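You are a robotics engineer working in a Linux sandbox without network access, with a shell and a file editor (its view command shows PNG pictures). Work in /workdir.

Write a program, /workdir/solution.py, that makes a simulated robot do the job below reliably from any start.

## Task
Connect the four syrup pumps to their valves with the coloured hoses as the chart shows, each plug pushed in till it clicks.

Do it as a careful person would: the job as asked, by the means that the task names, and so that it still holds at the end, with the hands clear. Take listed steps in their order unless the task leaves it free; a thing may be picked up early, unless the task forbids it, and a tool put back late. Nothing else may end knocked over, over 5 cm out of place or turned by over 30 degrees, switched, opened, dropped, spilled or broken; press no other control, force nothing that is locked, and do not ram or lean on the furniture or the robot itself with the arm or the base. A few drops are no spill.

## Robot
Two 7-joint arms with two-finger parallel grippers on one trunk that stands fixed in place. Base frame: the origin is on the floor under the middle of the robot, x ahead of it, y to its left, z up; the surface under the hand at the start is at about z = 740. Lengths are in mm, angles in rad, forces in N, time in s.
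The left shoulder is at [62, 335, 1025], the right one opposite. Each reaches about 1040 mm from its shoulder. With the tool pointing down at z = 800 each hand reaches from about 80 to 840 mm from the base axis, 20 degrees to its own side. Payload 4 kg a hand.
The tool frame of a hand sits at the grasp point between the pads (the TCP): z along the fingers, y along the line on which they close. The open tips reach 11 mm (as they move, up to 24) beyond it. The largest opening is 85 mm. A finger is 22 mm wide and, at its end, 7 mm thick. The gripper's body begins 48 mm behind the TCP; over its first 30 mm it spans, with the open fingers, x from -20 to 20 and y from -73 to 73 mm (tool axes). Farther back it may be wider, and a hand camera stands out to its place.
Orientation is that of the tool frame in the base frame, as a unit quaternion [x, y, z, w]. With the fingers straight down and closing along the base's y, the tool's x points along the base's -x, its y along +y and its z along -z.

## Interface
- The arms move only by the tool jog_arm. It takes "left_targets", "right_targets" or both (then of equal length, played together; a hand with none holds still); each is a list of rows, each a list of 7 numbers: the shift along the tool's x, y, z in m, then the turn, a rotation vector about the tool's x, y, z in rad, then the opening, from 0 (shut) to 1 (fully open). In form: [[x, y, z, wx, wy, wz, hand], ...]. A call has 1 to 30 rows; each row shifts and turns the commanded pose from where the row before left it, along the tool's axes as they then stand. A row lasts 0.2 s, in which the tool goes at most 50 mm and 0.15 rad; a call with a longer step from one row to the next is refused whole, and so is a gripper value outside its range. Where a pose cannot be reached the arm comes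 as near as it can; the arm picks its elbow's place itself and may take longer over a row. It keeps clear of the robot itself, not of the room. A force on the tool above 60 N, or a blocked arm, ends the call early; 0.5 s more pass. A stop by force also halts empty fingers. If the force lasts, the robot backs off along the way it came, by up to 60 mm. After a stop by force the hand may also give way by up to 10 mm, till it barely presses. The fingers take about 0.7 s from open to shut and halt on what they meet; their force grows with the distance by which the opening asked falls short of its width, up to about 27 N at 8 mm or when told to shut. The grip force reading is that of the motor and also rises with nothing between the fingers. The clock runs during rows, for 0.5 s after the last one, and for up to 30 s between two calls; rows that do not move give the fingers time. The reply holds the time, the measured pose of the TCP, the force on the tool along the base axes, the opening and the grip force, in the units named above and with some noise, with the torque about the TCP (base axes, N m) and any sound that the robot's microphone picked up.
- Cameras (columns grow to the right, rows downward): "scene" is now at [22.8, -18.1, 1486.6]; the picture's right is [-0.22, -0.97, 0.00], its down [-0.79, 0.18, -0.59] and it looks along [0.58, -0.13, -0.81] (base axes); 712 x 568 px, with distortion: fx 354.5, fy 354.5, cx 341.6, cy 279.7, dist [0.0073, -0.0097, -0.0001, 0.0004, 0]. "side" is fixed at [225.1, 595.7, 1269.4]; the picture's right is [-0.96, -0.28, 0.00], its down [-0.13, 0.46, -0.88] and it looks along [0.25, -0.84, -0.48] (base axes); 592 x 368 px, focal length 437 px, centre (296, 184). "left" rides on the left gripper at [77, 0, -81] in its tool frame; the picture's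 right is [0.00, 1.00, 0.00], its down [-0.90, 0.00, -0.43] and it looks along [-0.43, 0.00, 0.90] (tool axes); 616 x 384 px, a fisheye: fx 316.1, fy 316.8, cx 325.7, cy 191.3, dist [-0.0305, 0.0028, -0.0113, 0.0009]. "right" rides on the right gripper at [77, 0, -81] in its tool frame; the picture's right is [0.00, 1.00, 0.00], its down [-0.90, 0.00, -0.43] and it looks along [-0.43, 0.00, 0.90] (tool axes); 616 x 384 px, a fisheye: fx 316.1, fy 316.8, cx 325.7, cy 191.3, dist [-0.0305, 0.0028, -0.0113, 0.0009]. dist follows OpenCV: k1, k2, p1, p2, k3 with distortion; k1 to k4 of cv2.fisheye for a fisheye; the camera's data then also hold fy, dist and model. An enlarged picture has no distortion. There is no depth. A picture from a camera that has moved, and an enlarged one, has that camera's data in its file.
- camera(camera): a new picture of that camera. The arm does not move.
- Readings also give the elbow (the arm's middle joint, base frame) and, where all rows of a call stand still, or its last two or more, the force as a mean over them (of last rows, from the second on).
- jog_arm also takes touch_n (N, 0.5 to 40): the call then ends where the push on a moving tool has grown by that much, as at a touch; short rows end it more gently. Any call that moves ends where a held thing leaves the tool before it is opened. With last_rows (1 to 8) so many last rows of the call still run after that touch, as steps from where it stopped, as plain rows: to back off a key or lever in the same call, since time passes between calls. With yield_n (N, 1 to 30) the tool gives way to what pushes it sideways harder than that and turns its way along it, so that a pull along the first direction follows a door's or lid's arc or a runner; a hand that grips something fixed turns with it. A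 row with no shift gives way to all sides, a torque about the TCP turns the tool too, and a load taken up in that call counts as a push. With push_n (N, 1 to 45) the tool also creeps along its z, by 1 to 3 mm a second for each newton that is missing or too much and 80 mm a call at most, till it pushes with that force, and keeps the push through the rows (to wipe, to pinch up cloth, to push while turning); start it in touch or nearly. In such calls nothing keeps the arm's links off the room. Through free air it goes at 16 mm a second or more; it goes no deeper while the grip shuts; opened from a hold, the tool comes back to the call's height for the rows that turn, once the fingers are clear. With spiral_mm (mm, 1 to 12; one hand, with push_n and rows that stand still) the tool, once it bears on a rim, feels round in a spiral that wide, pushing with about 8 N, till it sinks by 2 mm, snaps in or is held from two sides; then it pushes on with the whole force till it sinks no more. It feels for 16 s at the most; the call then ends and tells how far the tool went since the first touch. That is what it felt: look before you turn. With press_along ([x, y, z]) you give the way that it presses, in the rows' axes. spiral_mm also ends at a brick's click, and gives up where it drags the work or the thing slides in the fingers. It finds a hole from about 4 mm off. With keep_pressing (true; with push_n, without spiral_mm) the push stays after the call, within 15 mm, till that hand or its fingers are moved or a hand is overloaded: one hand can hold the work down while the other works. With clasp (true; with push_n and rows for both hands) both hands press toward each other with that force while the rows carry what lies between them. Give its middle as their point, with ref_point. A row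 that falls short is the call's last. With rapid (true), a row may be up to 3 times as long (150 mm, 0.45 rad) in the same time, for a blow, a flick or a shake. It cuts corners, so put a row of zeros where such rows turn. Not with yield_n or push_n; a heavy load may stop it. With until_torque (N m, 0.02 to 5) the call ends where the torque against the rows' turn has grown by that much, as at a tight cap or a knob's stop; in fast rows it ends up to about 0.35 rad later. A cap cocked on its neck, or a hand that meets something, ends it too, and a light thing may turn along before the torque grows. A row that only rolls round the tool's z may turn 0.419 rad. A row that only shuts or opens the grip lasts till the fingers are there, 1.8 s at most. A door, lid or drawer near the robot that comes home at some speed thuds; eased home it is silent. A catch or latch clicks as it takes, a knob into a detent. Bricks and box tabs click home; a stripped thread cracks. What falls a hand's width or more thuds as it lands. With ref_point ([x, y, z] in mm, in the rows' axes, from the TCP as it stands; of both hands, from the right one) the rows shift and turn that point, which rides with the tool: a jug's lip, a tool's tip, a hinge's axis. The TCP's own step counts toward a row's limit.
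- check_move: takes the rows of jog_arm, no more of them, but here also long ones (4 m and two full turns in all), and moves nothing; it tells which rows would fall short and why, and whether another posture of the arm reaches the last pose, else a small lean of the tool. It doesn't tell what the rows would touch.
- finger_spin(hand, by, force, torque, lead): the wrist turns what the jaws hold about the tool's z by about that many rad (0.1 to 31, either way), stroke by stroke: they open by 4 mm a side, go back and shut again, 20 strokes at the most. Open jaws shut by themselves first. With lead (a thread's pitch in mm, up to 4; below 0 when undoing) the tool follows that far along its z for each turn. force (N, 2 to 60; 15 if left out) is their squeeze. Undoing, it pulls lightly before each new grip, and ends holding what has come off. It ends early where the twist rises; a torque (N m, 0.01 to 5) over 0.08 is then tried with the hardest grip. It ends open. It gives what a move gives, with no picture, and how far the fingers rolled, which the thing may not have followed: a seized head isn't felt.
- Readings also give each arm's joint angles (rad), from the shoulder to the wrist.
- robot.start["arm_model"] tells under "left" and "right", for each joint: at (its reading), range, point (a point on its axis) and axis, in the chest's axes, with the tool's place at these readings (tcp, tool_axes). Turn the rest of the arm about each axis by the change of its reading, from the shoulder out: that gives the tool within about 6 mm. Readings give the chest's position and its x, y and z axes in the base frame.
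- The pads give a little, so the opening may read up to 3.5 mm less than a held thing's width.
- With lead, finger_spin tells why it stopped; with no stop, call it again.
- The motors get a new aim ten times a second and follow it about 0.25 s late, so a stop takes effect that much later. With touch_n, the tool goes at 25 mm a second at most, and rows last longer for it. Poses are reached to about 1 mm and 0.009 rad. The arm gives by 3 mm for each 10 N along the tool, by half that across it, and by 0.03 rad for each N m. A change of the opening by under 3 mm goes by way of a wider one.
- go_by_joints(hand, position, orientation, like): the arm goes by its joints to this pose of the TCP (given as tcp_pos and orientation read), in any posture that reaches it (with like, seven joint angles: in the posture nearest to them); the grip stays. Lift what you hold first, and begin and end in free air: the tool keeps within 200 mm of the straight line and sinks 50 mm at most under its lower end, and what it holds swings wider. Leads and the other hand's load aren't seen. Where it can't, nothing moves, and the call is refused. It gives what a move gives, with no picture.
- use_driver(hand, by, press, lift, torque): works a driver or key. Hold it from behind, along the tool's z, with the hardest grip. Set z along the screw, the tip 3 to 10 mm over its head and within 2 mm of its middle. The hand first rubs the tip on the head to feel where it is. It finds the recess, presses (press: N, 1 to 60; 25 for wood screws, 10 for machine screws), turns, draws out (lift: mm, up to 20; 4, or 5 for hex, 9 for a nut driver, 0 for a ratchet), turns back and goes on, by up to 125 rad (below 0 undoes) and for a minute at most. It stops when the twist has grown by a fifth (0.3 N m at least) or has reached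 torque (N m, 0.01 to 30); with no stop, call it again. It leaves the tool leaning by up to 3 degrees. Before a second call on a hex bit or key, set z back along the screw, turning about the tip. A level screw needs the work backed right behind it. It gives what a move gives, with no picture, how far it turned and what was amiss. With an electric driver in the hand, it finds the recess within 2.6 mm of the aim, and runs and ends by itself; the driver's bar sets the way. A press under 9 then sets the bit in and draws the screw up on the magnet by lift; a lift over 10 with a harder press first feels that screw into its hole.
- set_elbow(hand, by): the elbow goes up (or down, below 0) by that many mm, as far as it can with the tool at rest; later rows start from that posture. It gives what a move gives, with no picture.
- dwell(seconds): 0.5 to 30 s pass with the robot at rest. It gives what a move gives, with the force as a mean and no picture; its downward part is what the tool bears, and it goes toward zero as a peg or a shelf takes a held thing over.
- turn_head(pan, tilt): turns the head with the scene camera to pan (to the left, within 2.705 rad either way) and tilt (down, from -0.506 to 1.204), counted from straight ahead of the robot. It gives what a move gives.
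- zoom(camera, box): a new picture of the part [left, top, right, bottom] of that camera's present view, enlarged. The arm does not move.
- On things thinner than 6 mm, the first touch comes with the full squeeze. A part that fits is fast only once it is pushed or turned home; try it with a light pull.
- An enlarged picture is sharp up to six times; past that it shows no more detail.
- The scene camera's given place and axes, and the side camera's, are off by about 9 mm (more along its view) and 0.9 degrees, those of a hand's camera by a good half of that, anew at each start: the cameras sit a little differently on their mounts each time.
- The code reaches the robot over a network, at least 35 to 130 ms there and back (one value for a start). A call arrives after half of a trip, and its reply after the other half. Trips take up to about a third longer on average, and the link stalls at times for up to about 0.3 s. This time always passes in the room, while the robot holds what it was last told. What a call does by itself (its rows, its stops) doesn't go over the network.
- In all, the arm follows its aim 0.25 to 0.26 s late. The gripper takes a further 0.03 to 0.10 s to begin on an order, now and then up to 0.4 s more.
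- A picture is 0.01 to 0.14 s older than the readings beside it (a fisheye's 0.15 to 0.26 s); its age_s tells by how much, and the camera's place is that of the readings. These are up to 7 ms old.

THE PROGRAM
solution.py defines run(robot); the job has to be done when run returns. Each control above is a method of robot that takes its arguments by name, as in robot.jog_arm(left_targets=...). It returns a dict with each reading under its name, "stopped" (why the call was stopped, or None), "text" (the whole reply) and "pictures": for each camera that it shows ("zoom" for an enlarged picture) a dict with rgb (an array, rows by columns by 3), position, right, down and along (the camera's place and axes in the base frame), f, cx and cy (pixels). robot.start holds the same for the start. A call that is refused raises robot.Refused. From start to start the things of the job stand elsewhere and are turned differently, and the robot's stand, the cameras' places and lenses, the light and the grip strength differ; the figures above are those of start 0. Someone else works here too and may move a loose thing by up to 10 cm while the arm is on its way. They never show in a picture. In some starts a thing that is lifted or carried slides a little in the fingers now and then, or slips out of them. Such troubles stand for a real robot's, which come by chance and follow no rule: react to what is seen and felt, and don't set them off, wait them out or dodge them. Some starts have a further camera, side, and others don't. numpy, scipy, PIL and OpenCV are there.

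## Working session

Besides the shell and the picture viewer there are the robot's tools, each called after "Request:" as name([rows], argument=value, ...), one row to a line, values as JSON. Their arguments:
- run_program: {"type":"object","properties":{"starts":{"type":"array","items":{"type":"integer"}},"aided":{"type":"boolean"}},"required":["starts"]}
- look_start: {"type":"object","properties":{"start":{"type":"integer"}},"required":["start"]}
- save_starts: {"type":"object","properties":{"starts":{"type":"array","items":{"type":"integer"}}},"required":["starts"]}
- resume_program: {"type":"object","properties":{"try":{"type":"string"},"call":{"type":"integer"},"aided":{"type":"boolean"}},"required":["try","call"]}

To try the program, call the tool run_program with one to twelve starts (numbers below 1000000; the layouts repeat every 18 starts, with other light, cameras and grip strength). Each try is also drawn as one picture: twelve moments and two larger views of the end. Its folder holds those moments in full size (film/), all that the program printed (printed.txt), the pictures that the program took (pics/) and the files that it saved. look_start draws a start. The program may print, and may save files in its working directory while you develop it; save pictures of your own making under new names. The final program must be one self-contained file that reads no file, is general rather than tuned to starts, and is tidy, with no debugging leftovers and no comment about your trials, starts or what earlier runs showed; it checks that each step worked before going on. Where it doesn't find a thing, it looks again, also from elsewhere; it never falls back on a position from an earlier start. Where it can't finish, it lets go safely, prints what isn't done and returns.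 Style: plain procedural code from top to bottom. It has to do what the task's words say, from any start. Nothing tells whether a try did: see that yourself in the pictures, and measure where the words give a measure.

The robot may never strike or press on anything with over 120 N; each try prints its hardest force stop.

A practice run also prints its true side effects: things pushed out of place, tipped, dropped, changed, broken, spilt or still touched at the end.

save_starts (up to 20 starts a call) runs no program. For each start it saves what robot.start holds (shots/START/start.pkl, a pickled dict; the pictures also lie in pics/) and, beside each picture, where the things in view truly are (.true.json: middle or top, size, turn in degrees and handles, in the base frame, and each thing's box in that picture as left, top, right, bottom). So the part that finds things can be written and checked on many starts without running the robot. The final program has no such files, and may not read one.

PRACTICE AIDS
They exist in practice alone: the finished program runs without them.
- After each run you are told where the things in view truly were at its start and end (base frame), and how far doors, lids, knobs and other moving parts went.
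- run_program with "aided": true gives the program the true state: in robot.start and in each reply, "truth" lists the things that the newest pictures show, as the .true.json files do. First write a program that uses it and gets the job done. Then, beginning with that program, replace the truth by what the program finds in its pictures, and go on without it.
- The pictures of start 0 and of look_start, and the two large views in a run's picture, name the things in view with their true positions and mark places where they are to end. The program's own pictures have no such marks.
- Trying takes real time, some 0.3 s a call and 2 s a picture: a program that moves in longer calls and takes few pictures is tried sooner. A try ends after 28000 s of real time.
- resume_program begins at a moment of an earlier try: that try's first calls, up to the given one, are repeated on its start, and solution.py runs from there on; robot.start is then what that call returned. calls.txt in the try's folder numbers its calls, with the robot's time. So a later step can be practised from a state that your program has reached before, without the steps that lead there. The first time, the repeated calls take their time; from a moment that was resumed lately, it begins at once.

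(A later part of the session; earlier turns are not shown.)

View /workdir/v/s.png

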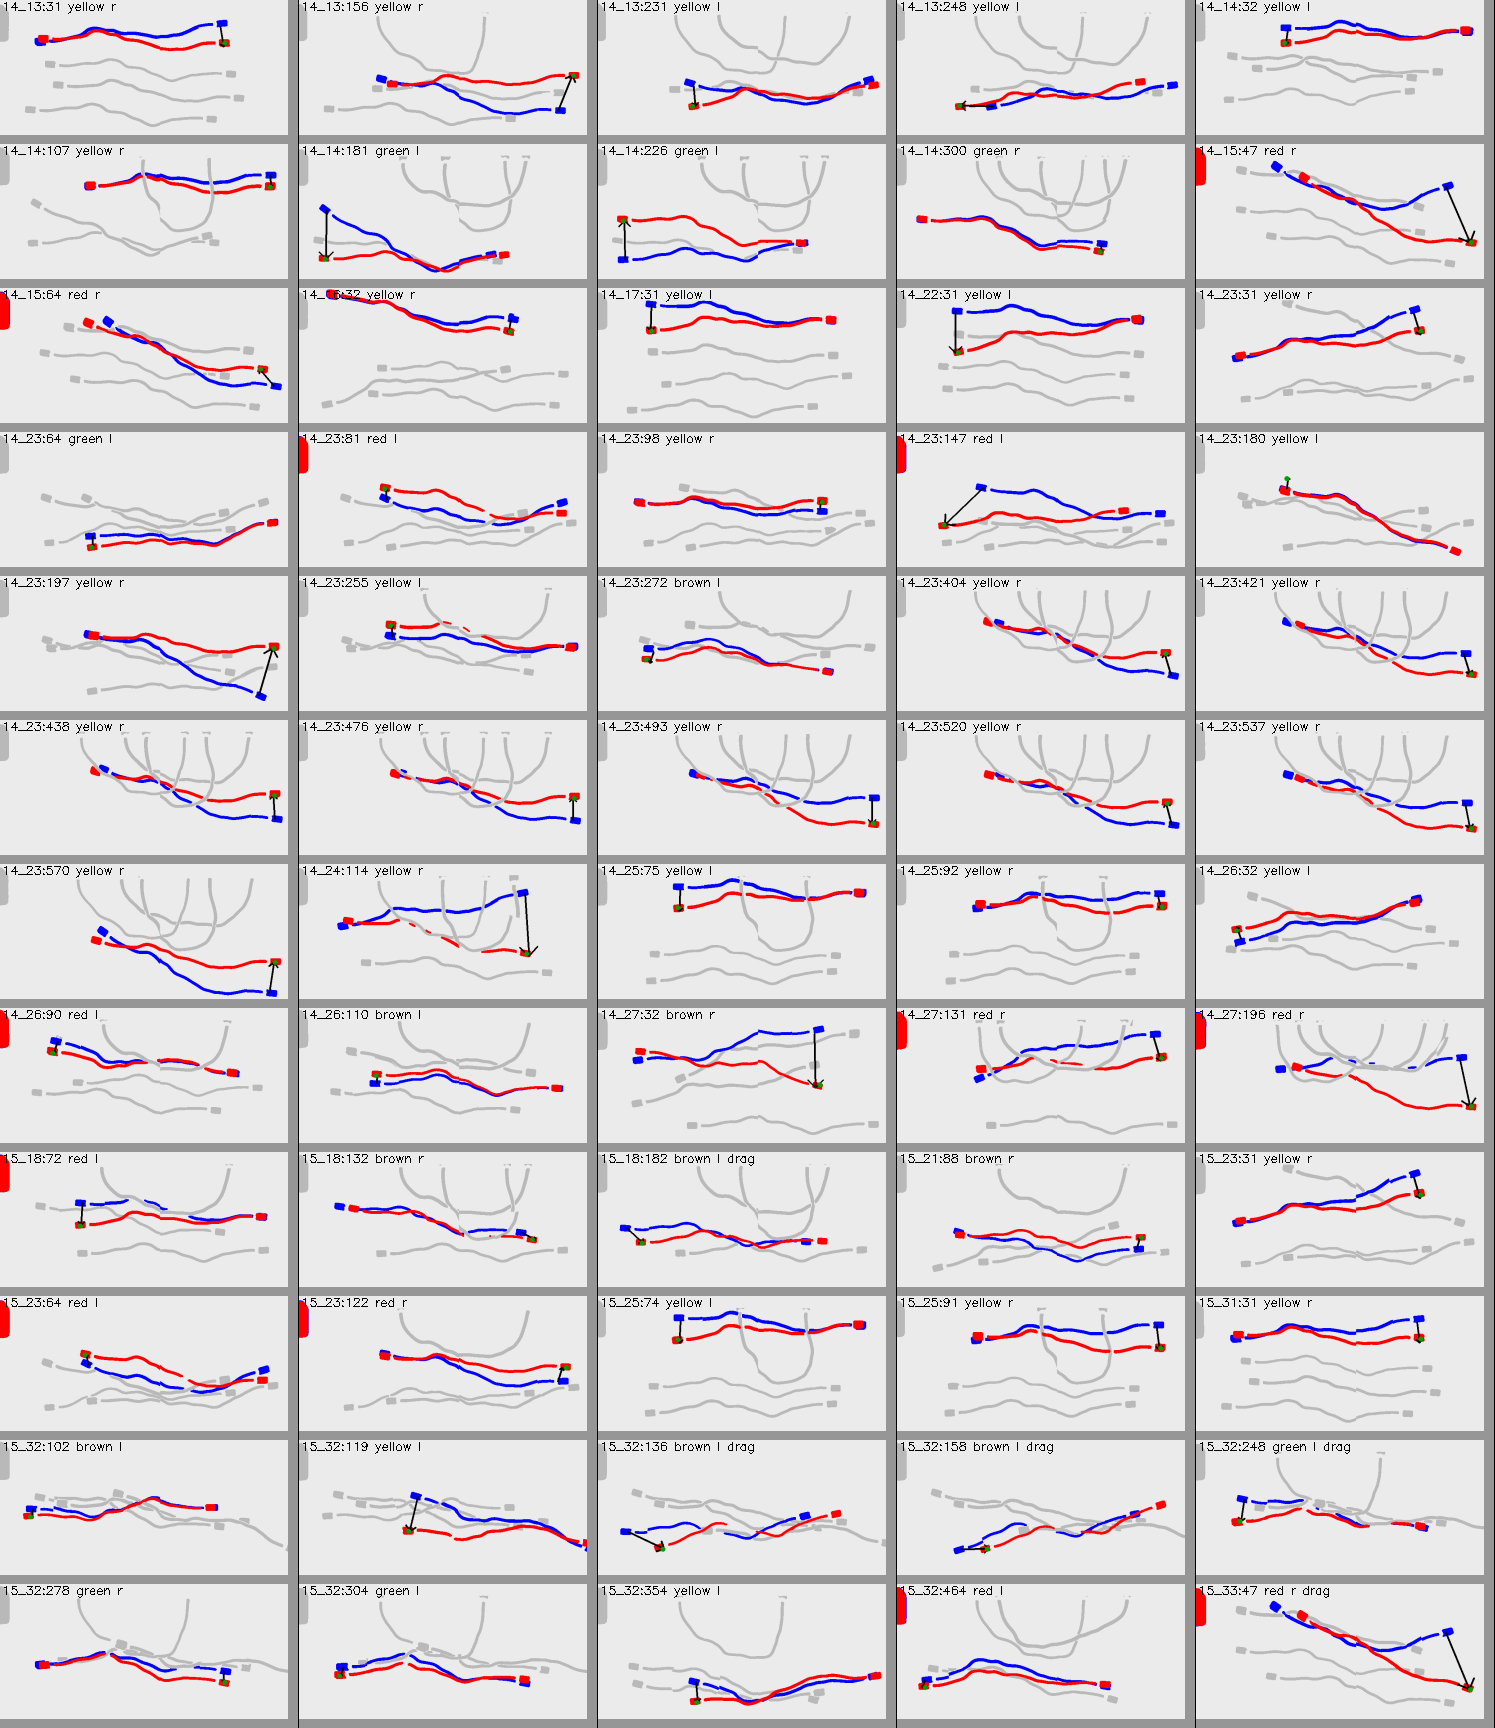

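```bash
cd /workdir && ls && ls src && wc -l src/*.py && md5sum solution.py && cat src/60_plan.py
```

```text
__pycache__
base.py
build.sh
calib.pkl
data
dev_collect.py
dev_log.py
dev_loose.py
dev_x.py
e40.py
e41.py
e42.py
e43.py
ed.py
geo.py
harvest.py
harvest2.py
ikt.py
lib.py
mont.py
o.txt
pics
runs
shots
show.sh
solution.py
src
src_012
src_013
src_014
src_015
src_016
src_017
src_018
src_019
src_020
src_021
start0
summ.py
t1.py
t10.py
t11.py
t12.py
t13.py
t14.py
t15.py
t16.py
t17.py
t18.py
t19.py
t2.py
t20.py
t21.py
t22.py
t23.py
t24.py
t3.py
t30.py
t31.py
t32.py
t33.py
t34.py
t35.py
t36.py
t37.py
t38.py
t39.py
t4.py
t40.py
t41.py
t41f.py
t42.py
t43.py
t44.py
t45.py
t5.py
t50.py
t51.py
t52.py
t53.py
t54.py
t55.py
t56.py
t57.py
t58.py
t6.py
t7.py
t8.py
t9.py
v
10_head.py
20_motion.py
30_camera.py
40_boxes.py
45_chart.py
50_table.py
55_plugs.py
60_plan.py
70_handle.py
90_main.py
   68 src/10_head.py
  167 src/20_motion.py
   93 src/30_camera.py
  203 src/40_boxes.py
   95 src/45_chart.py
  122 src/50_table.py
  159 src/55_plugs.py
  292 src/60_plan.py
  294 src/70_handle.py
   88 src/90_main.py
 1581 total
dc71c766373a862fc3abb45fff47638d  solution.py


# ---------------------------------------------------------------- planning

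def paint(height, frame, along, across, top):
    """Raise a rectangle of a height map; it is given in a frame (x, y, z, yaw)."""
    corners = [[along[0], -across, 0], [along[1], -across, 0], [along[1], across, 0], [along[0], across, 0]]
    outline = map_cells(box_points(frame, corners))[:, ::-1].copy()
    np.maximum(height, cv2.fillConvexPoly(np.zeros_like(height), outline, top), out=height)


def loop_depth(colour):
    """How far from the fronts the hose will reach once it is connected."""
    return 312 - 0.43 * np.linalg.norm(socket_of(colour, "left") - socket_of(colour, "right"))


def loop_height(colour, margin):
    """A height map of what this hose encloses once it is connected, widened by margin."""
    left, right = (bench_local(socket_of(colour, hand))[1] for hand in HANDS)
    ahead, aside = np.indices(MAP_SHAPE) + MAP_CORNER[:, None, None]
    across = (aside - (left + right) / 2) / ((left - right) / 2 + margin)
    along = np.minimum(ahead + 50, 0) / (loop_depth(colour) - 70 + margin)
    height = SOCKET_HEIGHT * (np.abs(across) ** 2.3 + np.abs(along) ** 2.3 < 1) * (ahead < 0).astype(np.float32)
    for hand in HANDS:
        paint(height, np.r_[socket_of(colour, hand), state["box"][hand][3]], (-55, 0), 14, SOCKET_HEIGHT + 14)
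    return height


def lying_height(colour):
    """A height map of a hose that lies on the table."""
    height = 7.5 * cv2.dilate(state["map"][colour], disc(1)).astype(np.float32)
    for plug in state["plugs"][colour].values():
        paint(height, plug, (COLLAR_END, NOSE_TIP), 6, 15)
        paint(height, plug, (-BODY_LENGTH / 2, BODY_LENGTH / 2), BODY_WIDTH / 2 + 1, BODY_WIDTH + 2)
    return height


def standing_height():
    """A height map of the boxes, the connected hoses with what they enclose, and whatever else is large."""
    height = np.maximum(1, 34 * cv2.dilate(bulky_things(), disc(10))).astype(np.float32)
    for colour in state["connected"]:
        seen = SOCKET_HEIGHT * cv2.dilate(state["map"][colour], disc(5))
        height = np.max([height, seen, loop_height(colour, -12)], 0)
    for box in state["box"].values():
        paint(height, box, (-4, BOX_SIZE[0] + 4), BOX_SIZE[1] / 2 + 4, BOX_SIZE[2] + 4)
        paint(height, box, (CAP_INSET - 28, CAP_INSET + 28), BOX_SIZE[1] / 2, CAP_HEIGHT["right"] + 12)
    return height


def obstacles(colour):
    """A height map of everything but the hose of that colour, with the spots where a grasp on it has just failed."""
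    height = np.max([standing_height()] + [lying_height(other) for other in waiting() if other != colour], 0)
    for tried, grasp in state["failed"]:
        if tried == colour:
            paint(height, drawn_back(grasp["pose"], -FINGER_TIP)[:4], (-8, 8), grasp["opening"] / 2 + 4, BODY_WIDTH)
    return height


def gripper_points(opening):
    """Points on the outside of the gripper and between its tips, in the tool frame."""
    gap = opening / 2
    profile = np.array([[11, 0, FINGER_TIP], [11, gap + 6.5, FINGER_TIP], [7.5, gap + 13.5, 17], [13, gap + 30.5, -24],
                        [20, 67.5, -70], [20, 63, -80], [37, 43, -100]])
    outline = np.linspace(profile[:-1], profile[1:], 8).reshape(-1, 3)
    sides = [outline * [x, y, 1] for x in (-1, -0.5, 0, 0.5, 1) for y in (-1, 1)]
    return np.vstack(sides + [[[x, y, -86] for x in (-56, 65, 98) for y in (-20, 20)]])


def fits(hand, pose, points, height):
    """Whether the arm reaches the pose and the gripper there is clear of everything."""
    if not WRIST_REACH[0] <= wrist_distance(hand, pose) <= WRIST_REACH[1]:
        return False
    points = pose[:3] + points @ tool_axes(*pose[3:]).T
    return bool((points[:, 2] - TABLE >= read_map(height, points)).all())


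def grasp_at(hand, plug, spot, yaw, lean=0.0, roll=0.0, bite=BITE, size=BODY_WIDTH, gap=6):
    """A grasp at a spot of this plug or its hose, which is size wide there.

    The fingertips pass the spot by bite, each with that gap beside what it is to hold.
    """
    pose = drawn_back(np.r_[spot, hand_yaw(hand, yaw), lean, roll], FINGER_TIP - bite)
    return dict(pose=pose, plug=plug, size=size, opening=size + 2 * gap)


def first_fit(hand, plug, height, options):
    """Of options, each a cost followed by what grasp_at takes, the cheapest grasp that fits; or None."""
    outlines = {}
    for _, *option in sorted(options, key=lambda option: option[0]):
        grasp = grasp_at(hand, plug, *option)
        pose, opening = grasp["pose"], grasp["opening"]
        if opening not in outlines:
            outlines[opening] = gripper_points(opening)
        if -0.1 <= SIDE[hand] * pose[3] <= 3.4 and fits(hand, pose, outlines[opening], height):
            return grasp
    return None


def crowded(plug, height):
    """Whether the plug lies on or under something."""
    stem, body = patch((COLLAR_END, NOSE_TIP), [(-5, 5)]), patch((-BODY_LENGTH / 2, BODY_LENGTH / 2), [(-10, 10)])
    return read_map(height, box_points(plug, np.vstack([stem, body]))).max() > 1


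def firm_grasp(hand, plug, height):
    """A grasp that holds the plug well enough to push it in, or None."""
    if crowded(plug, height):
        return None
    backs, bites, gaps = {5: 0, 8: 0.15, 3: 0.25}, {BITE: 0, BITE - 2: 0.3}, {6: 0, 3: 0.1}
    return first_fit(hand, plug, height, [
        (backs[back] + bites[bite] + gaps[gap] + 2.5 * abs(roll),
         plug[:3] - back * heading(plug[3]), plug[3], LEAN, roll, bite, BODY_WIDTH, gap)
        for back, bite, roll, gap in itertools.product(backs, bites, (0, -0.1, 0.1, -0.2, 0.2), gaps)])


def body_grasp(hand, plug, height):
    """A grasp on the plug's body that is good enough to move it, or None. It keeps above what the plug may rest on."""
    backs, gaps = {3: 0, 8: 0.3, 11: 0.8, -2: 0.3, -8: 0.8}, {6: 0, 3: 0.1}
    bites = {-1: 0, 1.8: 1} if crowded(plug, height) else {BITE: 0, BITE - 2: 0.3, 1.8: 0.8, -1: 1.5}
    rolls = (0, -0.1, 0.1, -0.2, 0.2, -0.3, 0.3, -0.4, 0.4)
    return first_fit(hand, plug, height, [
        (backs[back] + bites[bite] + gaps[gap] + 3 * abs(roll) + flip,
         plug[:3] - back * heading(plug[3]), plug[3] + flip, 0.0, roll, bite, BODY_WIDTH, gap)
        for back, bite, roll, gap, flip in itertools.product(backs, bites, rolls, gaps, (0, np.pi))])


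def hose_grasp(hand, colour, plug, height):
    """A grasp on the hose, as near to the plug as can be, or None."""
    return first_fit(hand, plug, height, [
        (0.1 * number + abs(roll) - gap / 100 + flip,
         point[:3], point[3] + flip, 0.0, roll, 2.3 - 12 * abs(roll), HOSE_WIDTH, gap)
        for number, point in enumerate(trace_hose(colour, plug)[1:36])
        for roll, gap, flip in itertools.product((0, -0.08, 0.08), (8, 5), (0, np.pi))])


def awkwardness(colour, places, yaws, before):
    """How hard it will be to take plugs that lie like this. before names hoses that will be connected first."""
    free = obstacles(colour) <= 1
    room = ndimage.distance_transform_edt(free) - ndimage.distance_transform_edt(~free)
    clear = np.min([read_map(room, places + along * heading(yaws)) + extra
                    for along, extra in ((-50, 14), (-16, 0), (6, 0), (29, 12))], 0)
    cost = 25 * np.maximum(26 - clear, 0) + 3 * np.maximum(40 - clear, 0)
    for other in COLOURS.keys() - {colour}:
        inside_loop = read_map(loop_height(other, 55), places) > 0
        cost += inside_loop * (300 if other in (*before, *state["connected"]) else 25)
    return cost


def free_place(hand, colour, wanted, anchor, span, before=(), drag=False, check=lambda place: True):
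    """A place (x, y, z, yaw) near the wanted one where a plug can be laid and later taken well, or None.

    The hose's other plug lies at anchor, span away. It is to stay there; with drag, it is to follow to a free place.
    """
    places = bench_points(patch(LAYING_AREA[0], [LAYING_AREA[1]])[::7] + BODY_WIDTH / 2 * UP)
    away = places[:, :2] - anchor[:2]
    yaws = np.arctan2(away[:, 1], away[:, 0])
    cost = np.linalg.norm(places[:, :2] - wanted[:2], axis=1) + awkwardness(colour, places, yaws, before)
    if drag:
        ends = places - span * heading(yaws)
        local = bench_local(ends)[:, :2]
        outside = np.linalg.norm(local - np.clip(local, *np.transpose(LAYING_AREA)), axis=1)
        cost += 0.5 * awkwardness(colour, ends, yaws + np.pi, before) + 0.5 * outside ** 2
    else:
        slack = span - np.linalg.norm(away, axis=1)
        cost += 5 * np.maximum(slack, 0) + 3 * np.maximum(-slack - 8, 0)
    for place in np.c_[places, yaws][np.argsort(cost)]:
        reach = wrist_distance(hand, grasp_at(hand, place, place[:3], place[3], LEAN)["pose"])
        if WRIST_REACH[0] + 10 < reach < WRIST_REACH[1] - 10 and check(place):
            return place
    return None


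def carried(pose, plug, place):
    """The tool pose that takes a plug, held from pose, to another place."""
    spin = wrap(place[3] - plug[3])
    return np.r_[place[:3] + turn("z", spin) @ (pose[:3] - plug[:3]), pose[3] + spin, pose[4:]]


def laying_pose(grasp, place):
    """The tool pose that brings the grasp's plug to that place; one held by its hose is not turned."""
    yaw = place[3] if grasp["size"] == BODY_WIDTH else grasp["plug"][3]
    return carried(grasp["pose"], grasp["plug"], np.r_[place[:3], yaw])


def far_end(colour, hand):
    """Where the other plug of the hose lies; if it is not seen, where the hose leads."""
    plugs = state["plugs"][colour]
    if len(plugs) == 2:
        return plugs[other_hand(hand)][:3]
    plug = plugs[hand]
    path = np.vstack([plug[:3] - heading(plug[3]), trace_hose(colour, plug)[:, :3]])
    return plug[:3] + PLUG_SPAN * unit((path[-1] - plug[:3]) * [1, 1, 0])


def plan_shift(hand, colour, before=(), drag=False):
    """A grasp on one end of a hose and a better place for its plug, with a clear way between; or None.

    With drag, the hose is pulled or pushed along its length to free its other end.
    """
    plug, anchor, height = state["plugs"][colour][hand], far_end(colour, hand), obstacles(colour)
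    for grasp in filter(None, (body_grasp(hand, plug, height), hose_grasp(hand, colour, plug, height))):
        points = gripper_points(grasp["opening"])
        least = 60 if drag else 20 + 0.15 * np.linalg.norm(grasp["pose"][:2] - plug[:2])
        most = np.inf if grasp["size"] == BODY_WIDTH else 120

        def check(place):
            goal = laying_pose(grasp, place)
            way = shifted(np.linspace(goal, drawn_back(grasp["pose"], 4), 9)[:-1], SHIFT_LIFT * UP)
            return (least < np.linalg.norm(place[:2] - plug[:2]) < most and -0.1 < SIDE[hand] * goal[3] < 4.2
                    and all(fits(hand, pose, points, height) for pose in (shifted(goal, UP), *way)))

        place = free_place(hand, colour, plug, anchor, np.linalg.norm(plug[:2] - anchor[:2]), before, drag, check)
        if place is not None:
            return grasp, place
    return None


def hindrances(colours):
    """For each loose end (colour, hand) of these hoses, what keeps a hand from it.

    stuck: no firm grasp as things stand, whatever the other loose hoses do. lying, looped: the hoses that prevent a
    firm grasp as they lie, or once they are connected. shutting: those whose loop would prevent any grasp.
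    """
    standing = standing_height()
    lying = {colour: np.maximum(standing, lying_height(colour)) for colour in colours}
    looped = {colour: np.maximum(standing, loop_height(colour, 12)) for colour in colours}
    ends = {}
    for colour in colours:
        others = [other for other in colours if other != colour]
        for hand, plug in state["plugs"][colour].items():
            end = dict(stuck=firm_grasp(hand, plug, standing) is None,
                       lying={other for other in others if firm_grasp(hand, plug, lying[other]) is None},
                       looped={other for other in others if firm_grasp(hand, plug, looped[other]) is None})
            end["shutting"] = {other for other in end["looped"] if body_grasp(hand, plug, looped[other]) is None}
            ends[colour, hand] = end
    return ends


def ranked_orders():
    """The orders in which to connect the hoses, best first, each with the ends that have to be moved now.

    Such an end is given by its colour, its hand and the hoses that come before it in that order.
    """
    plugs = {colour: state["plugs"][colour] for colour in waiting() if state["plugs"][colour]}
    ends = hindrances(list(plugs))
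    above = {colour: set().union(*(lying_on(colour, trace_hose(colour, plug)) for plug in pair.values()))
             for colour, pair in plugs.items()}
    ahead = {colour: sum(bench_local(plug[:3])[0] for plug in pair.values()) for colour, pair in plugs.items()}
    ranked = []
    for order in filter(None, itertools.permutations(plugs)):
        cost, moves = 0.0, []
        for number, colour in enumerate(order):
            before, after = order[:number], order[number + 1:]
            # Hoses on top and near the boxes go first; one that keeps failing or shows just one plug goes last.
            cost += 1.5 * len(above[colour] & set(after)) + 0.2 * sum(ahead[other] > ahead[colour] for other in after)
            cost += len(after) * (0.6 * max(0, state["setbacks"][colour] - 3) + 3 * (len(plugs[colour]) < 2))
            for hand in plugs[colour]:
                end = ends[colour, hand]
                if end["stuck"] or end["lying"] & set(after) or end["looped"] & set(before):
                    # An end is moved when its turn comes, or before a connected hose would shut it in.
                    when = min([number] + [order.index(other) for other in end["shutting"]])
                    cost += 1 + 2 * len(above[colour] & set(order[when:]))
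                    if when == 0:
                        moves.append((colour, hand, before))
        ranked.append((cost, order, moves))
    return [(order, moves) for _, order, moves in sorted(ranked, key=lambda entry: entry[0])]


def next_step():
    """What to do next: (colour, None) to connect a hose, (colour, what plan_shift takes) to move an end, or None."""
    setbacks, tried = state["setbacks"], set()
    for (first, *_), moves in ranked_orders():
        if first in tried:
            continue
        tried.add(first)
        both_seen = len(state["plugs"][first]) == 2
        hindered = [hand for colour, hand, _ in moves if colour == first]
        shifts = [(colour, dict(hand=hand, before=before)) for colour, hand, before in moves
                  if colour == first or setbacks[colour] < 6]
        # An end that is hidden, or that resists being moved, is dragged free by the hose's other end.
        if not both_seen:
            shifts = [(first, dict(hand=hand, drag=True)) for hand in state["plugs"][first]]
        elif len(hindered) == 1 and setbacks[first]:
            rank = 0 if setbacks[first] % 3 == 2 else len(shifts)
            shifts.insert(rank, (first, dict(hand=other_hand(hindered[0]), drag=True)))
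        for colour, shift in shifts:
            if plan_shift(colour=colour, **shift):
                return colour, shift
        if both_seen and not hindered:
            return first, None
        setbacks[first] += 1
    return None
```

```bash
cd /workdir && cat lib.py && cat build.sh && cat t58.py && cat harvest2.py
```

```text
import glob, json, pickle, os, sys
exec(''.join(open(f).read() for f in sorted(glob.glob('/workdir/src/[0-9]*.py'))))
from PIL import Image
np.set_printoptions(precision=2, suppress=True, linewidth=170)
def loadpic(path):
    p = json.load(open(path[:-4] + '.json')); p['rgb'] = np.array(Image.open(path).convert('RGB')); return p
def save(name, ims, cols=4):
    ims = [np.dstack([i]*3) if i.ndim == 2 else i for i in ims]
    h = max(i.shape[0] for i in ims); w = max(i.shape[1] for i in ims)
    W = np.zeros((h*((len(ims)+cols-1)//cols), w*min(cols, len(ims)), 3), np.uint8)
    for k, i in enumerate(ims): W[k//cols*h:k//cols*h+i.shape[0], k%cols*w:k%cols*w+i.shape[1]] = i
    Image.fromarray(W).save('/workdir/v/' + name + '.png')

def calls(run):
    d = sorted(glob.glob(f'/workdir/runs/{run}*'))[0] if not os.path.isdir(run) else run
    f = open(d + '/calls.pkl', 'rb'); out = []
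    while True:
        try: name, kw, r, who = pickle.load(f)
        except EOFError: return out
        r['pictures'] = {c: dict(p, rgb=cv2.imdecode(p['rgb'], 1)) for c, p in r['pictures'].items()}
        out.append((name, kw, r, who))
PAL={'brown':(120,70,30),'yellow':(230,210,0),'green':(0,160,0),'red':(230,0,0)}
def draw():
    im=np.full(MAP_SHAPE+(3,),200,np.uint8)
    for c,m in state['map'].items(): im[m>0]=PAL[c]
    return im
def px(p): q=bench_local(np.array(p[:3]))[:2]-MAP_CORNER; return int(round(q[1])),int(round(q[0]))
class Stop(Exception): pass
class Replay:
    """feeds recorded replies"""
    class Refused(Exception): pass
    def __init__(s,cs,until): s.cs=cs; s.start=cs[0][2]; s.n=0; s.until=until
    def __getattr__(s,name):
        def call(**kw):
            s.n+=1
            if s.n>s.until: raise Stop
            assert s.cs[s.n][0]==name,(s.n,name,s.cs[s.n][0],s.cs[s.n][3])
            return s.cs[s.n][2]
        return call
def replay(cs,until):
    try: run(Replay(cs,until))
    except Stop: pass
def harvested(run, kind):
    out = [d for d in pickle.load(open(f'/workdir/data/{run}.pkl', 'rb')) if d['kind'] == kind]
    big = lambda v: dict(v, rgb=cv2.imdecode(v['rgb'], 1))
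    for d in out:
        if 'view' in d: d['view'] = big(d['view'])
        if 'sightings' in d: d['sightings'] = [(big(v), p) for v, p in d['sightings']]
        d['run'] = run
    return out
import builtins
P = builtins.print
def print(*a): pass
def events(run):
    out = pickle.load(open(f'/workdir/data/ev_{run}.pkl', 'rb'))
    for d in out:
        if 'state' in d: d['state']['map'] = {c: np.unpackbits(m).reshape(MAP_SHAPE) for c, m in d['state']['map'].items()}
    return out
RUNS = sorted(os.path.basename(f)[3:-4] for f in glob.glob('/workdir/data/ev_*.pkl'))
def shifts():
    cases = pickle.load(open('/workdir/data/shifts.pkl', 'rb'))
    for c in cases:
        for k in ('before', 'after'): c[k]['map'] = {q: np.unpackbits(m).reshape(MAP_SHAPE) for q, m in c[k]['map'].items()}
    return cases
#!/bin/bash
cd /workdir; cat src/[0-9]*.py "$@" > solution.py; python3 -m py_compile solution.py
from lib import *
def cells(m,plugs):
    lab,n=ndimage.label(m); keep=[k for k in range(1,n+1) if (lab==k).sum()>100]
    c=np.argwhere(np.isin(lab,keep))+MAP_CORNER
    return c[(c[:,0]>-350)&(c[:,0]<0)&(c[:,1]<440)&(c[:,1]>-345)][::7]
data=[]
for c in shifts():
    state.update(c['before']); col=c['colour']
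    if len(state['plugs'][col])<2: continue
    plug=c['grasp']['plug']; anchor=far_end(col,c['hand'])
    A=cells(state['map'][col],0); B=cells(c['after']['map'][col],0)
    tr=bench_local(np.vstack([np.vstack([p[:3],trace_hose(col,p)[:,:3]]) for p in state['plugs'][col].values()]))[:,:2]
    g=bench_local(c['grasp']['pose'][:3])[:2]; D=bench_local(c['goal'][:3])[:2]-g; u=unit((bench_local(plug[:3])-bench_local(anchor))[:2])
    data.append((c['grasp']['size']<10,A,B,g,D,u,c['run']+':'+str(c['n']),tr,bench_local(plug[:3])[:2],None if c['hand'] not in c['after']['plugs'].get(col,{}) else bench_local(c['after']['plugs'][col][c['hand']][:3])))
P('trace vs map front', np.percentile([d[7][:,0].min()-4-d[1][:,0].min() for d in data],[0,2,10,50,90,98,100]))
for hose in ():
  for a,b in ((1,500),(1.2,450),(1.3,400),(1.5,300),(1.5,400),(9,500)):
    res=[];ry=[]
    for h,A,B,g,D,u,name,tr,_,_ in data:
        if h!=hose: continue
        w=np.clip(a-np.linalg.norm(tr-g,axis=1)/b,0,1)[:,None]; al=(D@u)*u
        Q=tr+al+w*(D-al)
        res.append((B[:,0].min()+4-Q[:,0].min(),name,Q[:,0].min())); ry.append(B[:,1].min()+13-Q[:,1].min())
    P('hose' if hose else 'body',a,b,np.percentile([r[0] for r in res],[0,3,10,50,90,100]),'y',np.percentile(ry,[0,3,50,97]),[(r[1],round(r[2])) for r in sorted(res)[:2]])
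P('plug follow: d, lateral asked, share')
o=[]
for h,A,B,g,D,u,name,tr,p,q in data:
    if h and q is not None:
        lat=D-(D@u)*u
        if np.linalg.norm(lat)>35: o.append((int(np.linalg.norm(p-g)),round(float((q[:2]-p)@lat/(lat@lat)),1)))
P(sorted(o))
import sys, copy, builtins, glob, pickle
run_name = sys.argv[1]
exec(open('lib.py').read().replace('/workdir/src/', '/workdir/src_%s/' % run_name[:3]))
cs = calls(run_name); rp = Replay(cs, len(cs) - 1); out = []
def snap():
    s = copy.deepcopy({k: v for k, v in state.items() if k not in ('reply', 'lens', 'map')}); s['map'] = {c: np.packbits(m) for c, m in state['map'].items()}; return s
_ns = next_step
def next_step():
    s = snap(); r = _ns(); out.append(dict(kind='plan', n=rp.n, state=s, step=r)); return r
_ps = plan_shift
def plan_shift(hand, colour, **how):
    r = _ps(hand, colour, **how)
    if sys._getframe(1).f_code.co_name == 'shift_end': out.append(dict(kind='shift', n=rp.n, state=snap(), hand=hand, colour=colour, how=how, plan=copy.deepcopy(r)))
    return r
_sd = set_down
def set_down(robot, goals):
    out.append(dict(kind='set_down', n=rp.n, goals=copy.deepcopy(goals), who=sys._getframe(1).f_code.co_name)); return _sd(robot, goals)
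_ld = lay_down
def lay_down(robot, colour):
    out.append(dict(kind='lay_down', n=rp.n, colour=colour, hands=[h for h in state['held'] if width(h) > 4])); return _ld(robot, colour)
_bo = bring_over
def bring_over(robot, colour):
    out.append(dict(kind='bring', n=rp.n, colour=colour)); return _bo(robot, colour)
def print(*a): pass
try: run(rp)
except (Stop, AssertionError) as e: builtins.print(run_name, 'stopped', e)
pickle.dump(out, open(f'data/ev_{run_name}.pkl', 'wb'))
```

```bash
cd /workdir && cat src/10_head.py src/50_table.py src/55_plugs.py
```

```text
"""Connect the four syrup pumps to their valves with the coloured hoses, as the chart shows.

The hand cameras find the two boxes, are calibrated on the sockets and the fingers, and read the chart.
Then, hose by hose: the table is mapped, an end that cannot be gripped where it lies is moved aside,
each hand takes one plug, and the plugs are pushed in till they click and tried with a light pull.
The left hand serves the pumps, the right hand the valves.

Lengths are in mm, angles in rad, places in the base frame unless a name says otherwise.
A tool pose is (x, y, z, yaw, lean, roll); a box or a lying plug is (x, y, z, yaw).
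"""
import contextlib
import itertools

import cv2
import numpy as np
from scipy import ndimage
from scipy.optimize import least_squares, linear_sum_assignment
from scipy.spatial.transform import Rotation

HANDS = ("left", "right")
SIDE = {"left": 1.0, "right": -1.0}
UP = np.array([0.0, 0.0, 1.0])
TABLE = 740.0

# Hue range (degrees) and least chroma of each hose, measured against the grey of the table.
COLOURS = {"brown": (11, 31, 0.15), "yellow": (38, 75, 0.3), "green": (80, 160, 0.16), "red": (-25, 8, 0.24)}

# The boxes. A box's frame starts on the table under the middle of its front; x goes inward.
PITCH = 55.0
SLOTS = PITCH * np.array([1.5, 0.5, -0.5, -1.5])
SOCKET_HEIGHT = 45.0
SOCKET_RADIUS = 4.5
BOX_SIZE = (100.0, 230.0, 90.0)
CAP_INSET = 48.0
CAP_HEIGHT = {"left": 108.0, "right": 120.0}

# A plug, measured from the middle of its square body toward the nose, and the hose between two of them.
BODY_LENGTH, BODY_WIDTH, BODY_ROUNDING = 26.0, 17.7, 3.0
EDGE_ROUNDING = 2.58
NOSE_TIP, NOSE_LENGTH, COLLAR_END = 29.0, 16.0, -26.0
NOSE_RADIUS, LAST_RING = 4.0, 24.45
HOSE_WIDTH = 8.0
PLUG_SPAN = 503.0

# The arms. The wrist has to keep between two distances from the shoulder.
SHOULDER = np.array([62.0, 335.0, 1025.0])
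WRIST_BEHIND = 309.5
WRIST_REACH = (264.0, 715.0)
FULL_OPENING = 85.0
FINGER_TIP = 23.5

# A plug is held with the tool leaning back from the box and the fingertips this far below the plug's middle.
# If it turns in the fingers so that the tool has to lean less than LEAST_LEAN, the gripper would meet the box.
LEAN, LEAST_LEAN = 0.16, -0.12
BITE = 5.8
SHIFT_LIFT = 24.0

# The map of the table has 1 mm cells. Its corner and these areas are given from the middle between the two fronts.
MAP_CORNER = np.array([-400.0, -440.0])
MAP_SHAPE = (520, 1000)
PLUG_AREA = ((-355, 30), (-365, 450))
LAYING_AREA = ((-300, -90), (-305, 390))

MOST_STEPS = 70
MOST_IDLE_LOOKS = 6

# What is known about the robot and the table in this run; begin() says what it holds.
state = {}


# ---------------------------------------------------------------- the table

def map_points(height=0.0):
    """The place of each cell of the map."""
    return bench_points(grid(np.r_[MAP_CORNER, height], *np.eye(3)[:2], *map(np.arange, MAP_SHAPE)))


def map_cells(points):
    return np.rint(bench_local(points)[..., :2] - MAP_CORNER).astype(np.int32)


def read_map(layer, points):
    cells = np.clip(map_cells(points), 0, np.array(MAP_SHAPE) - 1)
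    return layer[cells[..., 0], cells[..., 1]]


def note_hoses(view, where=True):
    """Enter in the map which hose colour the picture shows in each cell."""
    open_view = np.ones(view["rgb"].shape[:2], np.uint8)
    for box in state["box"].values():
        corners = itertools.product((0, BOX_SIZE[0]), (-BOX_SIZE[1] / 2, BOX_SIZE[1] / 2), (0, BOX_SIZE[2] + 35))
        outline = np.clip(project(view, box_points(box, list(corners))), -9999, 9999).astype(np.int32)
        cv2.fillConvexPoly(open_view, cv2.convexHull(outline), 0)
    points = map_points(HOSE_WIDTH * 0.75)
    seen = (sample(view, points, open_view) > 0) & where
    rgb, grey = sample(view, points), grey_of(view["rgb"])
    light = np.clip(cv2.medianBlur(rgb[..., 1].copy(), 45) / grey[1], 0.6, 1.1)
    for colour, mask in colour_masks(rgb, grey, light).items():
        mask = cv2.morphologyEx(mask.astype(np.uint8), cv2.MORPH_CLOSE, disc(1.5))
        state["map"][colour][seen] = cv2.morphologyEx(mask, cv2.MORPH_OPEN, disc(2.3))[seen]


def patch(along, across):
    """Points 2 mm apart over a level rectangle, or over several given by their ranges across."""
    return np.array([[x, y, 0] for x in np.arange(along[0], along[1] + 1, 2)
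                     for low, high in across for y in np.arange(low, high + 1, 2)], float)


def bulky_things():
    """The cells of the map taken by coloured things too large to be a hose or a plug."""
    block = np.ones((36, 36), np.uint8)
    return np.max([cv2.morphologyEx(layer, cv2.MORPH_OPEN, block) for layer in state["map"].values()], 0)


def find_plugs(colour, where):
    """The plugs of that colour in these cells of the map, clearest first.

    A plug is a body with the hose behind it and nothing of its colour beside or before it; others may cover parts.
    """
    own = state["map"][colour]
    shown = own + 0.5 * (sum(state["map"].values()) > own)
    fill = cv2.GaussianBlur(mean_over(own, 0, 9), (0, 0), 2)
    peaks = (fill == ndimage.maximum_filter(fill, 21)) & (fill > 0.55) & (mean_over(own, 18, 24) < 0.3) & where
    parts = [(shown, 1.0, patch((-12, 12), [(-7, 7)])), (shown, 0.5, patch((-45, -27), [(-2, 2)])),
             (own, -0.5, patch((-14, 14), [(-16, -14), (14, 16)])), (own, -0.5, patch((20, 36), [(-8, 8)])),
             (own, -0.5, patch((-40, -20), [(-12, -8), (8, 12)]))]
    yaws = np.radians(np.arange(-180, 180, 3))
    turns = Rotation.from_euler("z", yaws[:, None]).as_matrix()
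    found = []
    for peak in map_points(BODY_WIDTH / 2)[peaks]:
        if any(np.linalg.norm(peak[:2] - plug[:2]) < 16 for _, plug in found):
            continue
        middles = peak + patch((-4, 4), [(-4, 4)])
        score = sum(weight * read_map(layer, middles[:, None, None] + points @ turns.transpose(0, 2, 1)).mean(2)
                    for layer, weight, points in parts)
        best = score.max(1).argmax()
        if score.max() > 1.12:
            yaw = np.angle(np.exp(1j * yaws[score[best] > score.max() - 0.02]).sum())
            found.append((score.max(), np.r_[middles[best], yaw]))
    return [plug for _, plug in sorted(found, key=lambda pair: -pair[0])]


def trace_hose(colour, plug):
    """Points 8 mm apart along the hose from this plug's collar on, each with the yaw back toward the plug."""
    own = state["map"][colour]
    depth = cv2.GaussianBlur(own + 0.4 * (sum(state["map"].values()) > own), (0, 0), 2)
    place, yaw = plug[:3] + COLLAR_END * heading(plug[3]), plug[3]
    path = []
    for _ in range(56):
        options = yaw + np.radians(np.arange(-30, 31, 3))
        ahead = place - np.multiply.outer([5, 8, 12, 18], heading(options))
        support = read_map(depth, ahead).mean(0) - 0.15 * np.abs(options - yaw)
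        if support.max() < 0.15:
            break
        yaw = options[support.argmax()]
        place = place - 8 * heading(yaw)
        path.append(np.r_[place[:2], TABLE + HOSE_WIDTH / 2, yaw])
    return np.array(path).reshape(-1, 4)


def lying_on(colour, path):
    """The colours of the hoses that cross over this one."""
    points = np.linspace(path[:-1, :3], path[1:, :3], 4, endpoint=False).reshape(-1, 3)
    hidden = read_map(cv2.dilate(state["map"][colour], disc(2)), points) == 0
    return {other for other, layer in state["map"].items() if (read_map(layer, points)[hidden] > 0).any()}


def loose_plugs(colour):
    """The plugs of that colour that lie on the table, by the hand that is to take them."""
    cells = bench_local(map_points())[..., :2]
    low, high = np.transpose(PLUG_AREA)
    inside = ((cells > low) & (cells < high)).all(2)
    plugs = find_plugs(colour, inside & (cv2.dilate(bulky_things(), disc(15)) == 0))
    for pair in itertools.combinations(plugs, 2):
        if -140 < np.linalg.norm(pair[0][:2] - pair[1][:2]) - PLUG_SPAN < 25:
            return dict(zip(HANDS, sorted(pair, key=lambda plug: -plug[1])))
    return {HANDS[int(bench_local(plug[:3])[1] < 0)]: plug for plug in plugs[:1]}


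def survey(robot, viewpoint):
    """Map the hoses from above with both hand cameras, from one of three viewpoints, and note the loose plugs."""
    ahead, aside, height = ((-188, 190, 400), (-130, 250, 380), (-230, 150, 430))[viewpoint % 3]
    yaw = state["box"]["left"][3]
    travel(robot, {hand: reachable(hand, [*bench_points([ahead, side * aside, height]), yaw + side * 0.05, 0, 0])
                   for hand, side in SIDE.items()})
    state["map"] = {colour: np.zeros(MAP_SHAPE, np.uint8) for colour in COLOURS}
    for hand, edge in (("left", 470), ("right", -400)):
        half = bench_points([[x, y, 0] for x in (-360, 60) for y in (-SIDE[hand] * 30, edge / 2, edge)])
        note_hoses(look(robot, hand, half), SIDE[hand] * bench_local(map_points())[..., 1] > -15)
    state["plugs"].update({colour: loose_plugs(colour) for colour in waiting()})


# ---------------------------------------------------------------- a plug, close up

def body_outline(view, colour, middle):
    """Pixels on the convex outline of the plug's body nearest to middle, or None."""
    scale = view["f"] / ((middle - view["origin"]) @ view["axes"][:, 2])
    rgb, grey = cv2.GaussianBlur(view["rgb"], (0, 0), 1.0), grey_of(view["rgb"])
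    mask = colour_masks(rgb, grey, 0.7)[colour].astype(np.uint8)
    mask = cv2.morphologyEx(mask, cv2.MORPH_CLOSE, disc(0.4 * scale))
    cores, count = ndimage.label(ndimage.distance_transform_edt(mask) > 6.5 * scale)
    if count == 0:
        return None
    centres = np.array(ndimage.center_of_mass(mask, cores, range(1, count + 1)))[:, ::-1]
    gaps = np.linalg.norm(centres - project(view, middle), axis=1)
    if gaps.min() > 16 * scale:
        return None
    core = cores == gaps.argmin() + 1
    chroma = np.ptp(rgb / grey, axis=2)
    mask &= (chroma > 0.45 * np.median(chroma[core])) & (ndimage.distance_transform_edt(~core) < 11 * scale)
    parts = ndimage.label(cv2.morphologyEx(mask, cv2.MORPH_OPEN, disc(1.2 * scale)))[0]
    body = parts == np.bincount(parts[core], minlength=2)[1:].argmax() + 1
    return cv2.convexHull(np.argwhere(body)[:, ::-1].astype(np.int32))[:, 0] if body.any() else None


def fit_plug(view, colour, plug):
    """The lying plug (x, y, z, yaw) near this one whose front and sides fit the picture, or None."""
    outline = body_outline(view, colour, plug[:3])
    if outline is None:
        return None
    half = np.array([BODY_LENGTH, BODY_WIDTH, BODY_WIDTH]) / 2 - BODY_ROUNDING
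    corners = half * list(itertools.product((-1, 1), repeat=3))
    ahead = project(view, plug[:3] + heading(plug[3])) - project(view, plug[:3])
    ways = heading(np.arctan2(ahead[1], ahead[0]) + np.radians(np.arange(-110, 111, 5)))[:, :2]
    extent = (outline @ ways.T).max(0) + 0.5
    slack = np.array([8, 8, 0, 0.2])

    def misses(change):
        points = box_points(plug + change * slack, corners)
        scale = view["f"] / ((points - view["origin"]) @ view["axes"][:, 2])
        return ((project(view, points) @ ways.T + BODY_ROUNDING * scale[:, None]).max(0) - extent) / scale.mean()

    fit = least_squares(lambda change: np.r_[np.arcsinh(misses(change) / 0.6), change], np.zeros(4))
    return plug + fit.x * slack if np.percentile(np.abs(misses(fit.x)), 70) < 1.2 else None


def inspect_plug(robot, hand, colour, plug):
    """The exact place of a plug that lies near the one given, or None; the map round it is renewed."""
    view = look(robot, hand, around(plug[:3], 55))
    distance = np.linalg.norm(map_points() - plug[:3], axis=2)
    note_hoses(view, distance < 70)
    near = find_plugs(colour, distance < 40)
    if not near:
        return None
    fit = fit_plug(view, colour, near[0])
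    return near[0] if fit is None else fit


def find_nose(view, ring, axes):
    """Look for the last ring of a held plug's nose, whose top is expected at ring; the plug's axes have x to the nose.

    Returns how far it shows from there, across the line of sight, and how far the nose is tilted up; or None.
    The tilt is told by how much of the nose the body's front edge hides.
    """
    sight = unit(ring - view["origin"])
    ahead, slant = unit(np.cross(sight, axes[:, 1])), np.arcsin(sight @ axes[:, 0])
    cell = 0.1
    rows, columns = np.arange(-20, 14, cell), np.arange(-12, 12, cell)
    points = grid(ring, ahead, axes[:, 1], rows, columns)
    rgb = np.log(cv2.GaussianBlur(sample(view, points), (0, 0), 1.5).astype(np.float32) + 12)

    def moved(image, forward, aside=0.0):
        return np.roll(image, (-round(forward / cell), -round(aside / cell)), (0, 1))

    def band(image, along):
        return np.mean([moved(image, along * np.cos(slant) + NOSE_RADIUS * (np.cos(angle) - 1) * np.sin(slant),
                              NOSE_RADIUS * np.sin(angle)) for angle in np.linspace(-1, 1, 9)], 0)

    # The last ring is a dark band round the nose with only the white tip beyond it.
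    white, bright, saturation = rgb.min(2), rgb.max(2), np.ptp(rgb, axis=2)
    tip = np.array([band(white, along) for along in (1.5, 2.1, 2.7)])
    score = np.minimum(tip.min(0), band(bright, -1.5)) - band(bright, 0) - 0.6 * np.ptp(tip, axis=0)
    score *= np.outer(np.abs(rows) < 10, np.abs(columns) < 5)
    if score.max() < 0.3:
        return None
    row, column = np.argwhere((score == ndimage.maximum_filter(score, (25, 60))) & (score > 0.7 * score.max()))[-1]

    # The body's front edge is where the colour ends.
    gaps = rows[row] - rows
    edge = (moved(saturation, -0.5) - moved(saturation, 0.5))[:, np.abs(columns - columns[column]) < 6].mean(1)
    slants = np.linspace(1.3, 0.4, 50)
    shown = ((LAST_RING - BODY_LENGTH / 2 + BODY_ROUNDING) * np.cos(slants)
             - (BODY_WIDTH / 2 - BODY_ROUNDING - NOSE_RADIUS) * np.sin(slants) - EDGE_ROUNDING)
    seen_slant = np.interp(gaps[(edge * (gaps > 0.3) * (gaps < 9)).argmax()], shown, slants)
    seen = points[row, column]
    return seen - ring, np.arcsin(unit(seen - view["origin"]) @ axes[:, 0]) - seen_slant


def holding(hand):
    return hand in state["held"] and abs(width(hand) - BODY_WIDTH) < 3.5


def held_plug(hand):
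    """The middle of the held plug's body and its axes (x to the nose), in the base frame."""
    place, axes = measured(hand)
    held = state["held"][hand]
    return place + axes @ held["middle"], axes @ tool_axes(0, held["lean"]).T


def held_ring(hand):
    middle, axes = held_plug(hand)
    return middle + axes @ [LAST_RING, 0, NOSE_RADIUS]


def nose_depth(hand, colour):
    """How far the held plug's nose is inside its socket."""
    middle, axes = held_plug(hand)
    return (middle + NOSE_TIP * axes[:, 0] - socket_of(colour, hand)) @ heading(state["box"][hand][3])


def inspect_held(robot, hand, also=(), lying=False):
    """Look at the held plug and note how it sits in the fingers. Returns the picture, or None if the hold is lost.

    The picture also shows these other points. A plug that still lies on the table can only have slid along its axis.
    """
    if not holding(hand):
        return None
    held, expected = state["held"][hand], held_ring(hand)
    view = look(robot, hand, np.vstack([around(expected, 20), *also]))
    found = find_nose(view, expected, held_plug(hand)[1])
    if found is None:
        return None
    shift, tilt = found
    held["lean"] -= tilt
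    held["middle"] += measured(hand)[1].T @ UP * lying * BODY_LENGTH / 3 * abs(tilt)
    axes = held_plug(hand)[1]
    across = unit(np.cross(expected - view["origin"], axes[:, 1]))
    way = axes[:, 0] if lying else across
    slid = (expected + shift - held_ring(hand)) @ across / (way @ across)
    held["middle"] += measured(hand)[1].T @ way * slid
    held["aside"] = shift @ axes[:, 1]
    return view if abs(slid) < (8 if lying else 12) else None


def gaps_at_sockets(robot, hand, aside, height):
    """Look down along the front of a box. Returns how far each plug found at its socket stands off the front."""
    box, camera = state["box"][hand], state["lens"][hand]["origin"]
    travel(robot, {hand: np.r_[box_points(box, [camera[0] - 16, aside, height]), box[3], 0, 0],
                   other_hand(hand): rest_pose(other_hand(hand))})
    view = look(robot, hand, box_points(box, [[x, y, SOCKET_HEIGHT] for x in (-70, 20) for y in (-110, 110)]))
    grey, along, gaps = grey_of(view["rgb"]), np.arange(-50, 0, 0.2), {}
    for colour in COLOURS:
        top = grid(socket_of(colour, hand) + (BODY_WIDTH / 2 - 2) * UP, heading(box[3]), heading(box[3] + np.pi / 2),
                   along, np.arange(-6, 7.0))
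        shown = colour_masks(sample(view, top), grey, 0.6)[colour].mean(1)
        rear_edge = np.correlate(shown, np.r_[np.full(25, -1 / 25), np.full(100, 1 / 100)])
        if rear_edge.max() > 0.5:
            gaps[colour] = -BODY_LENGTH - along[rear_edge.argmax() + 25]
    return gaps
```

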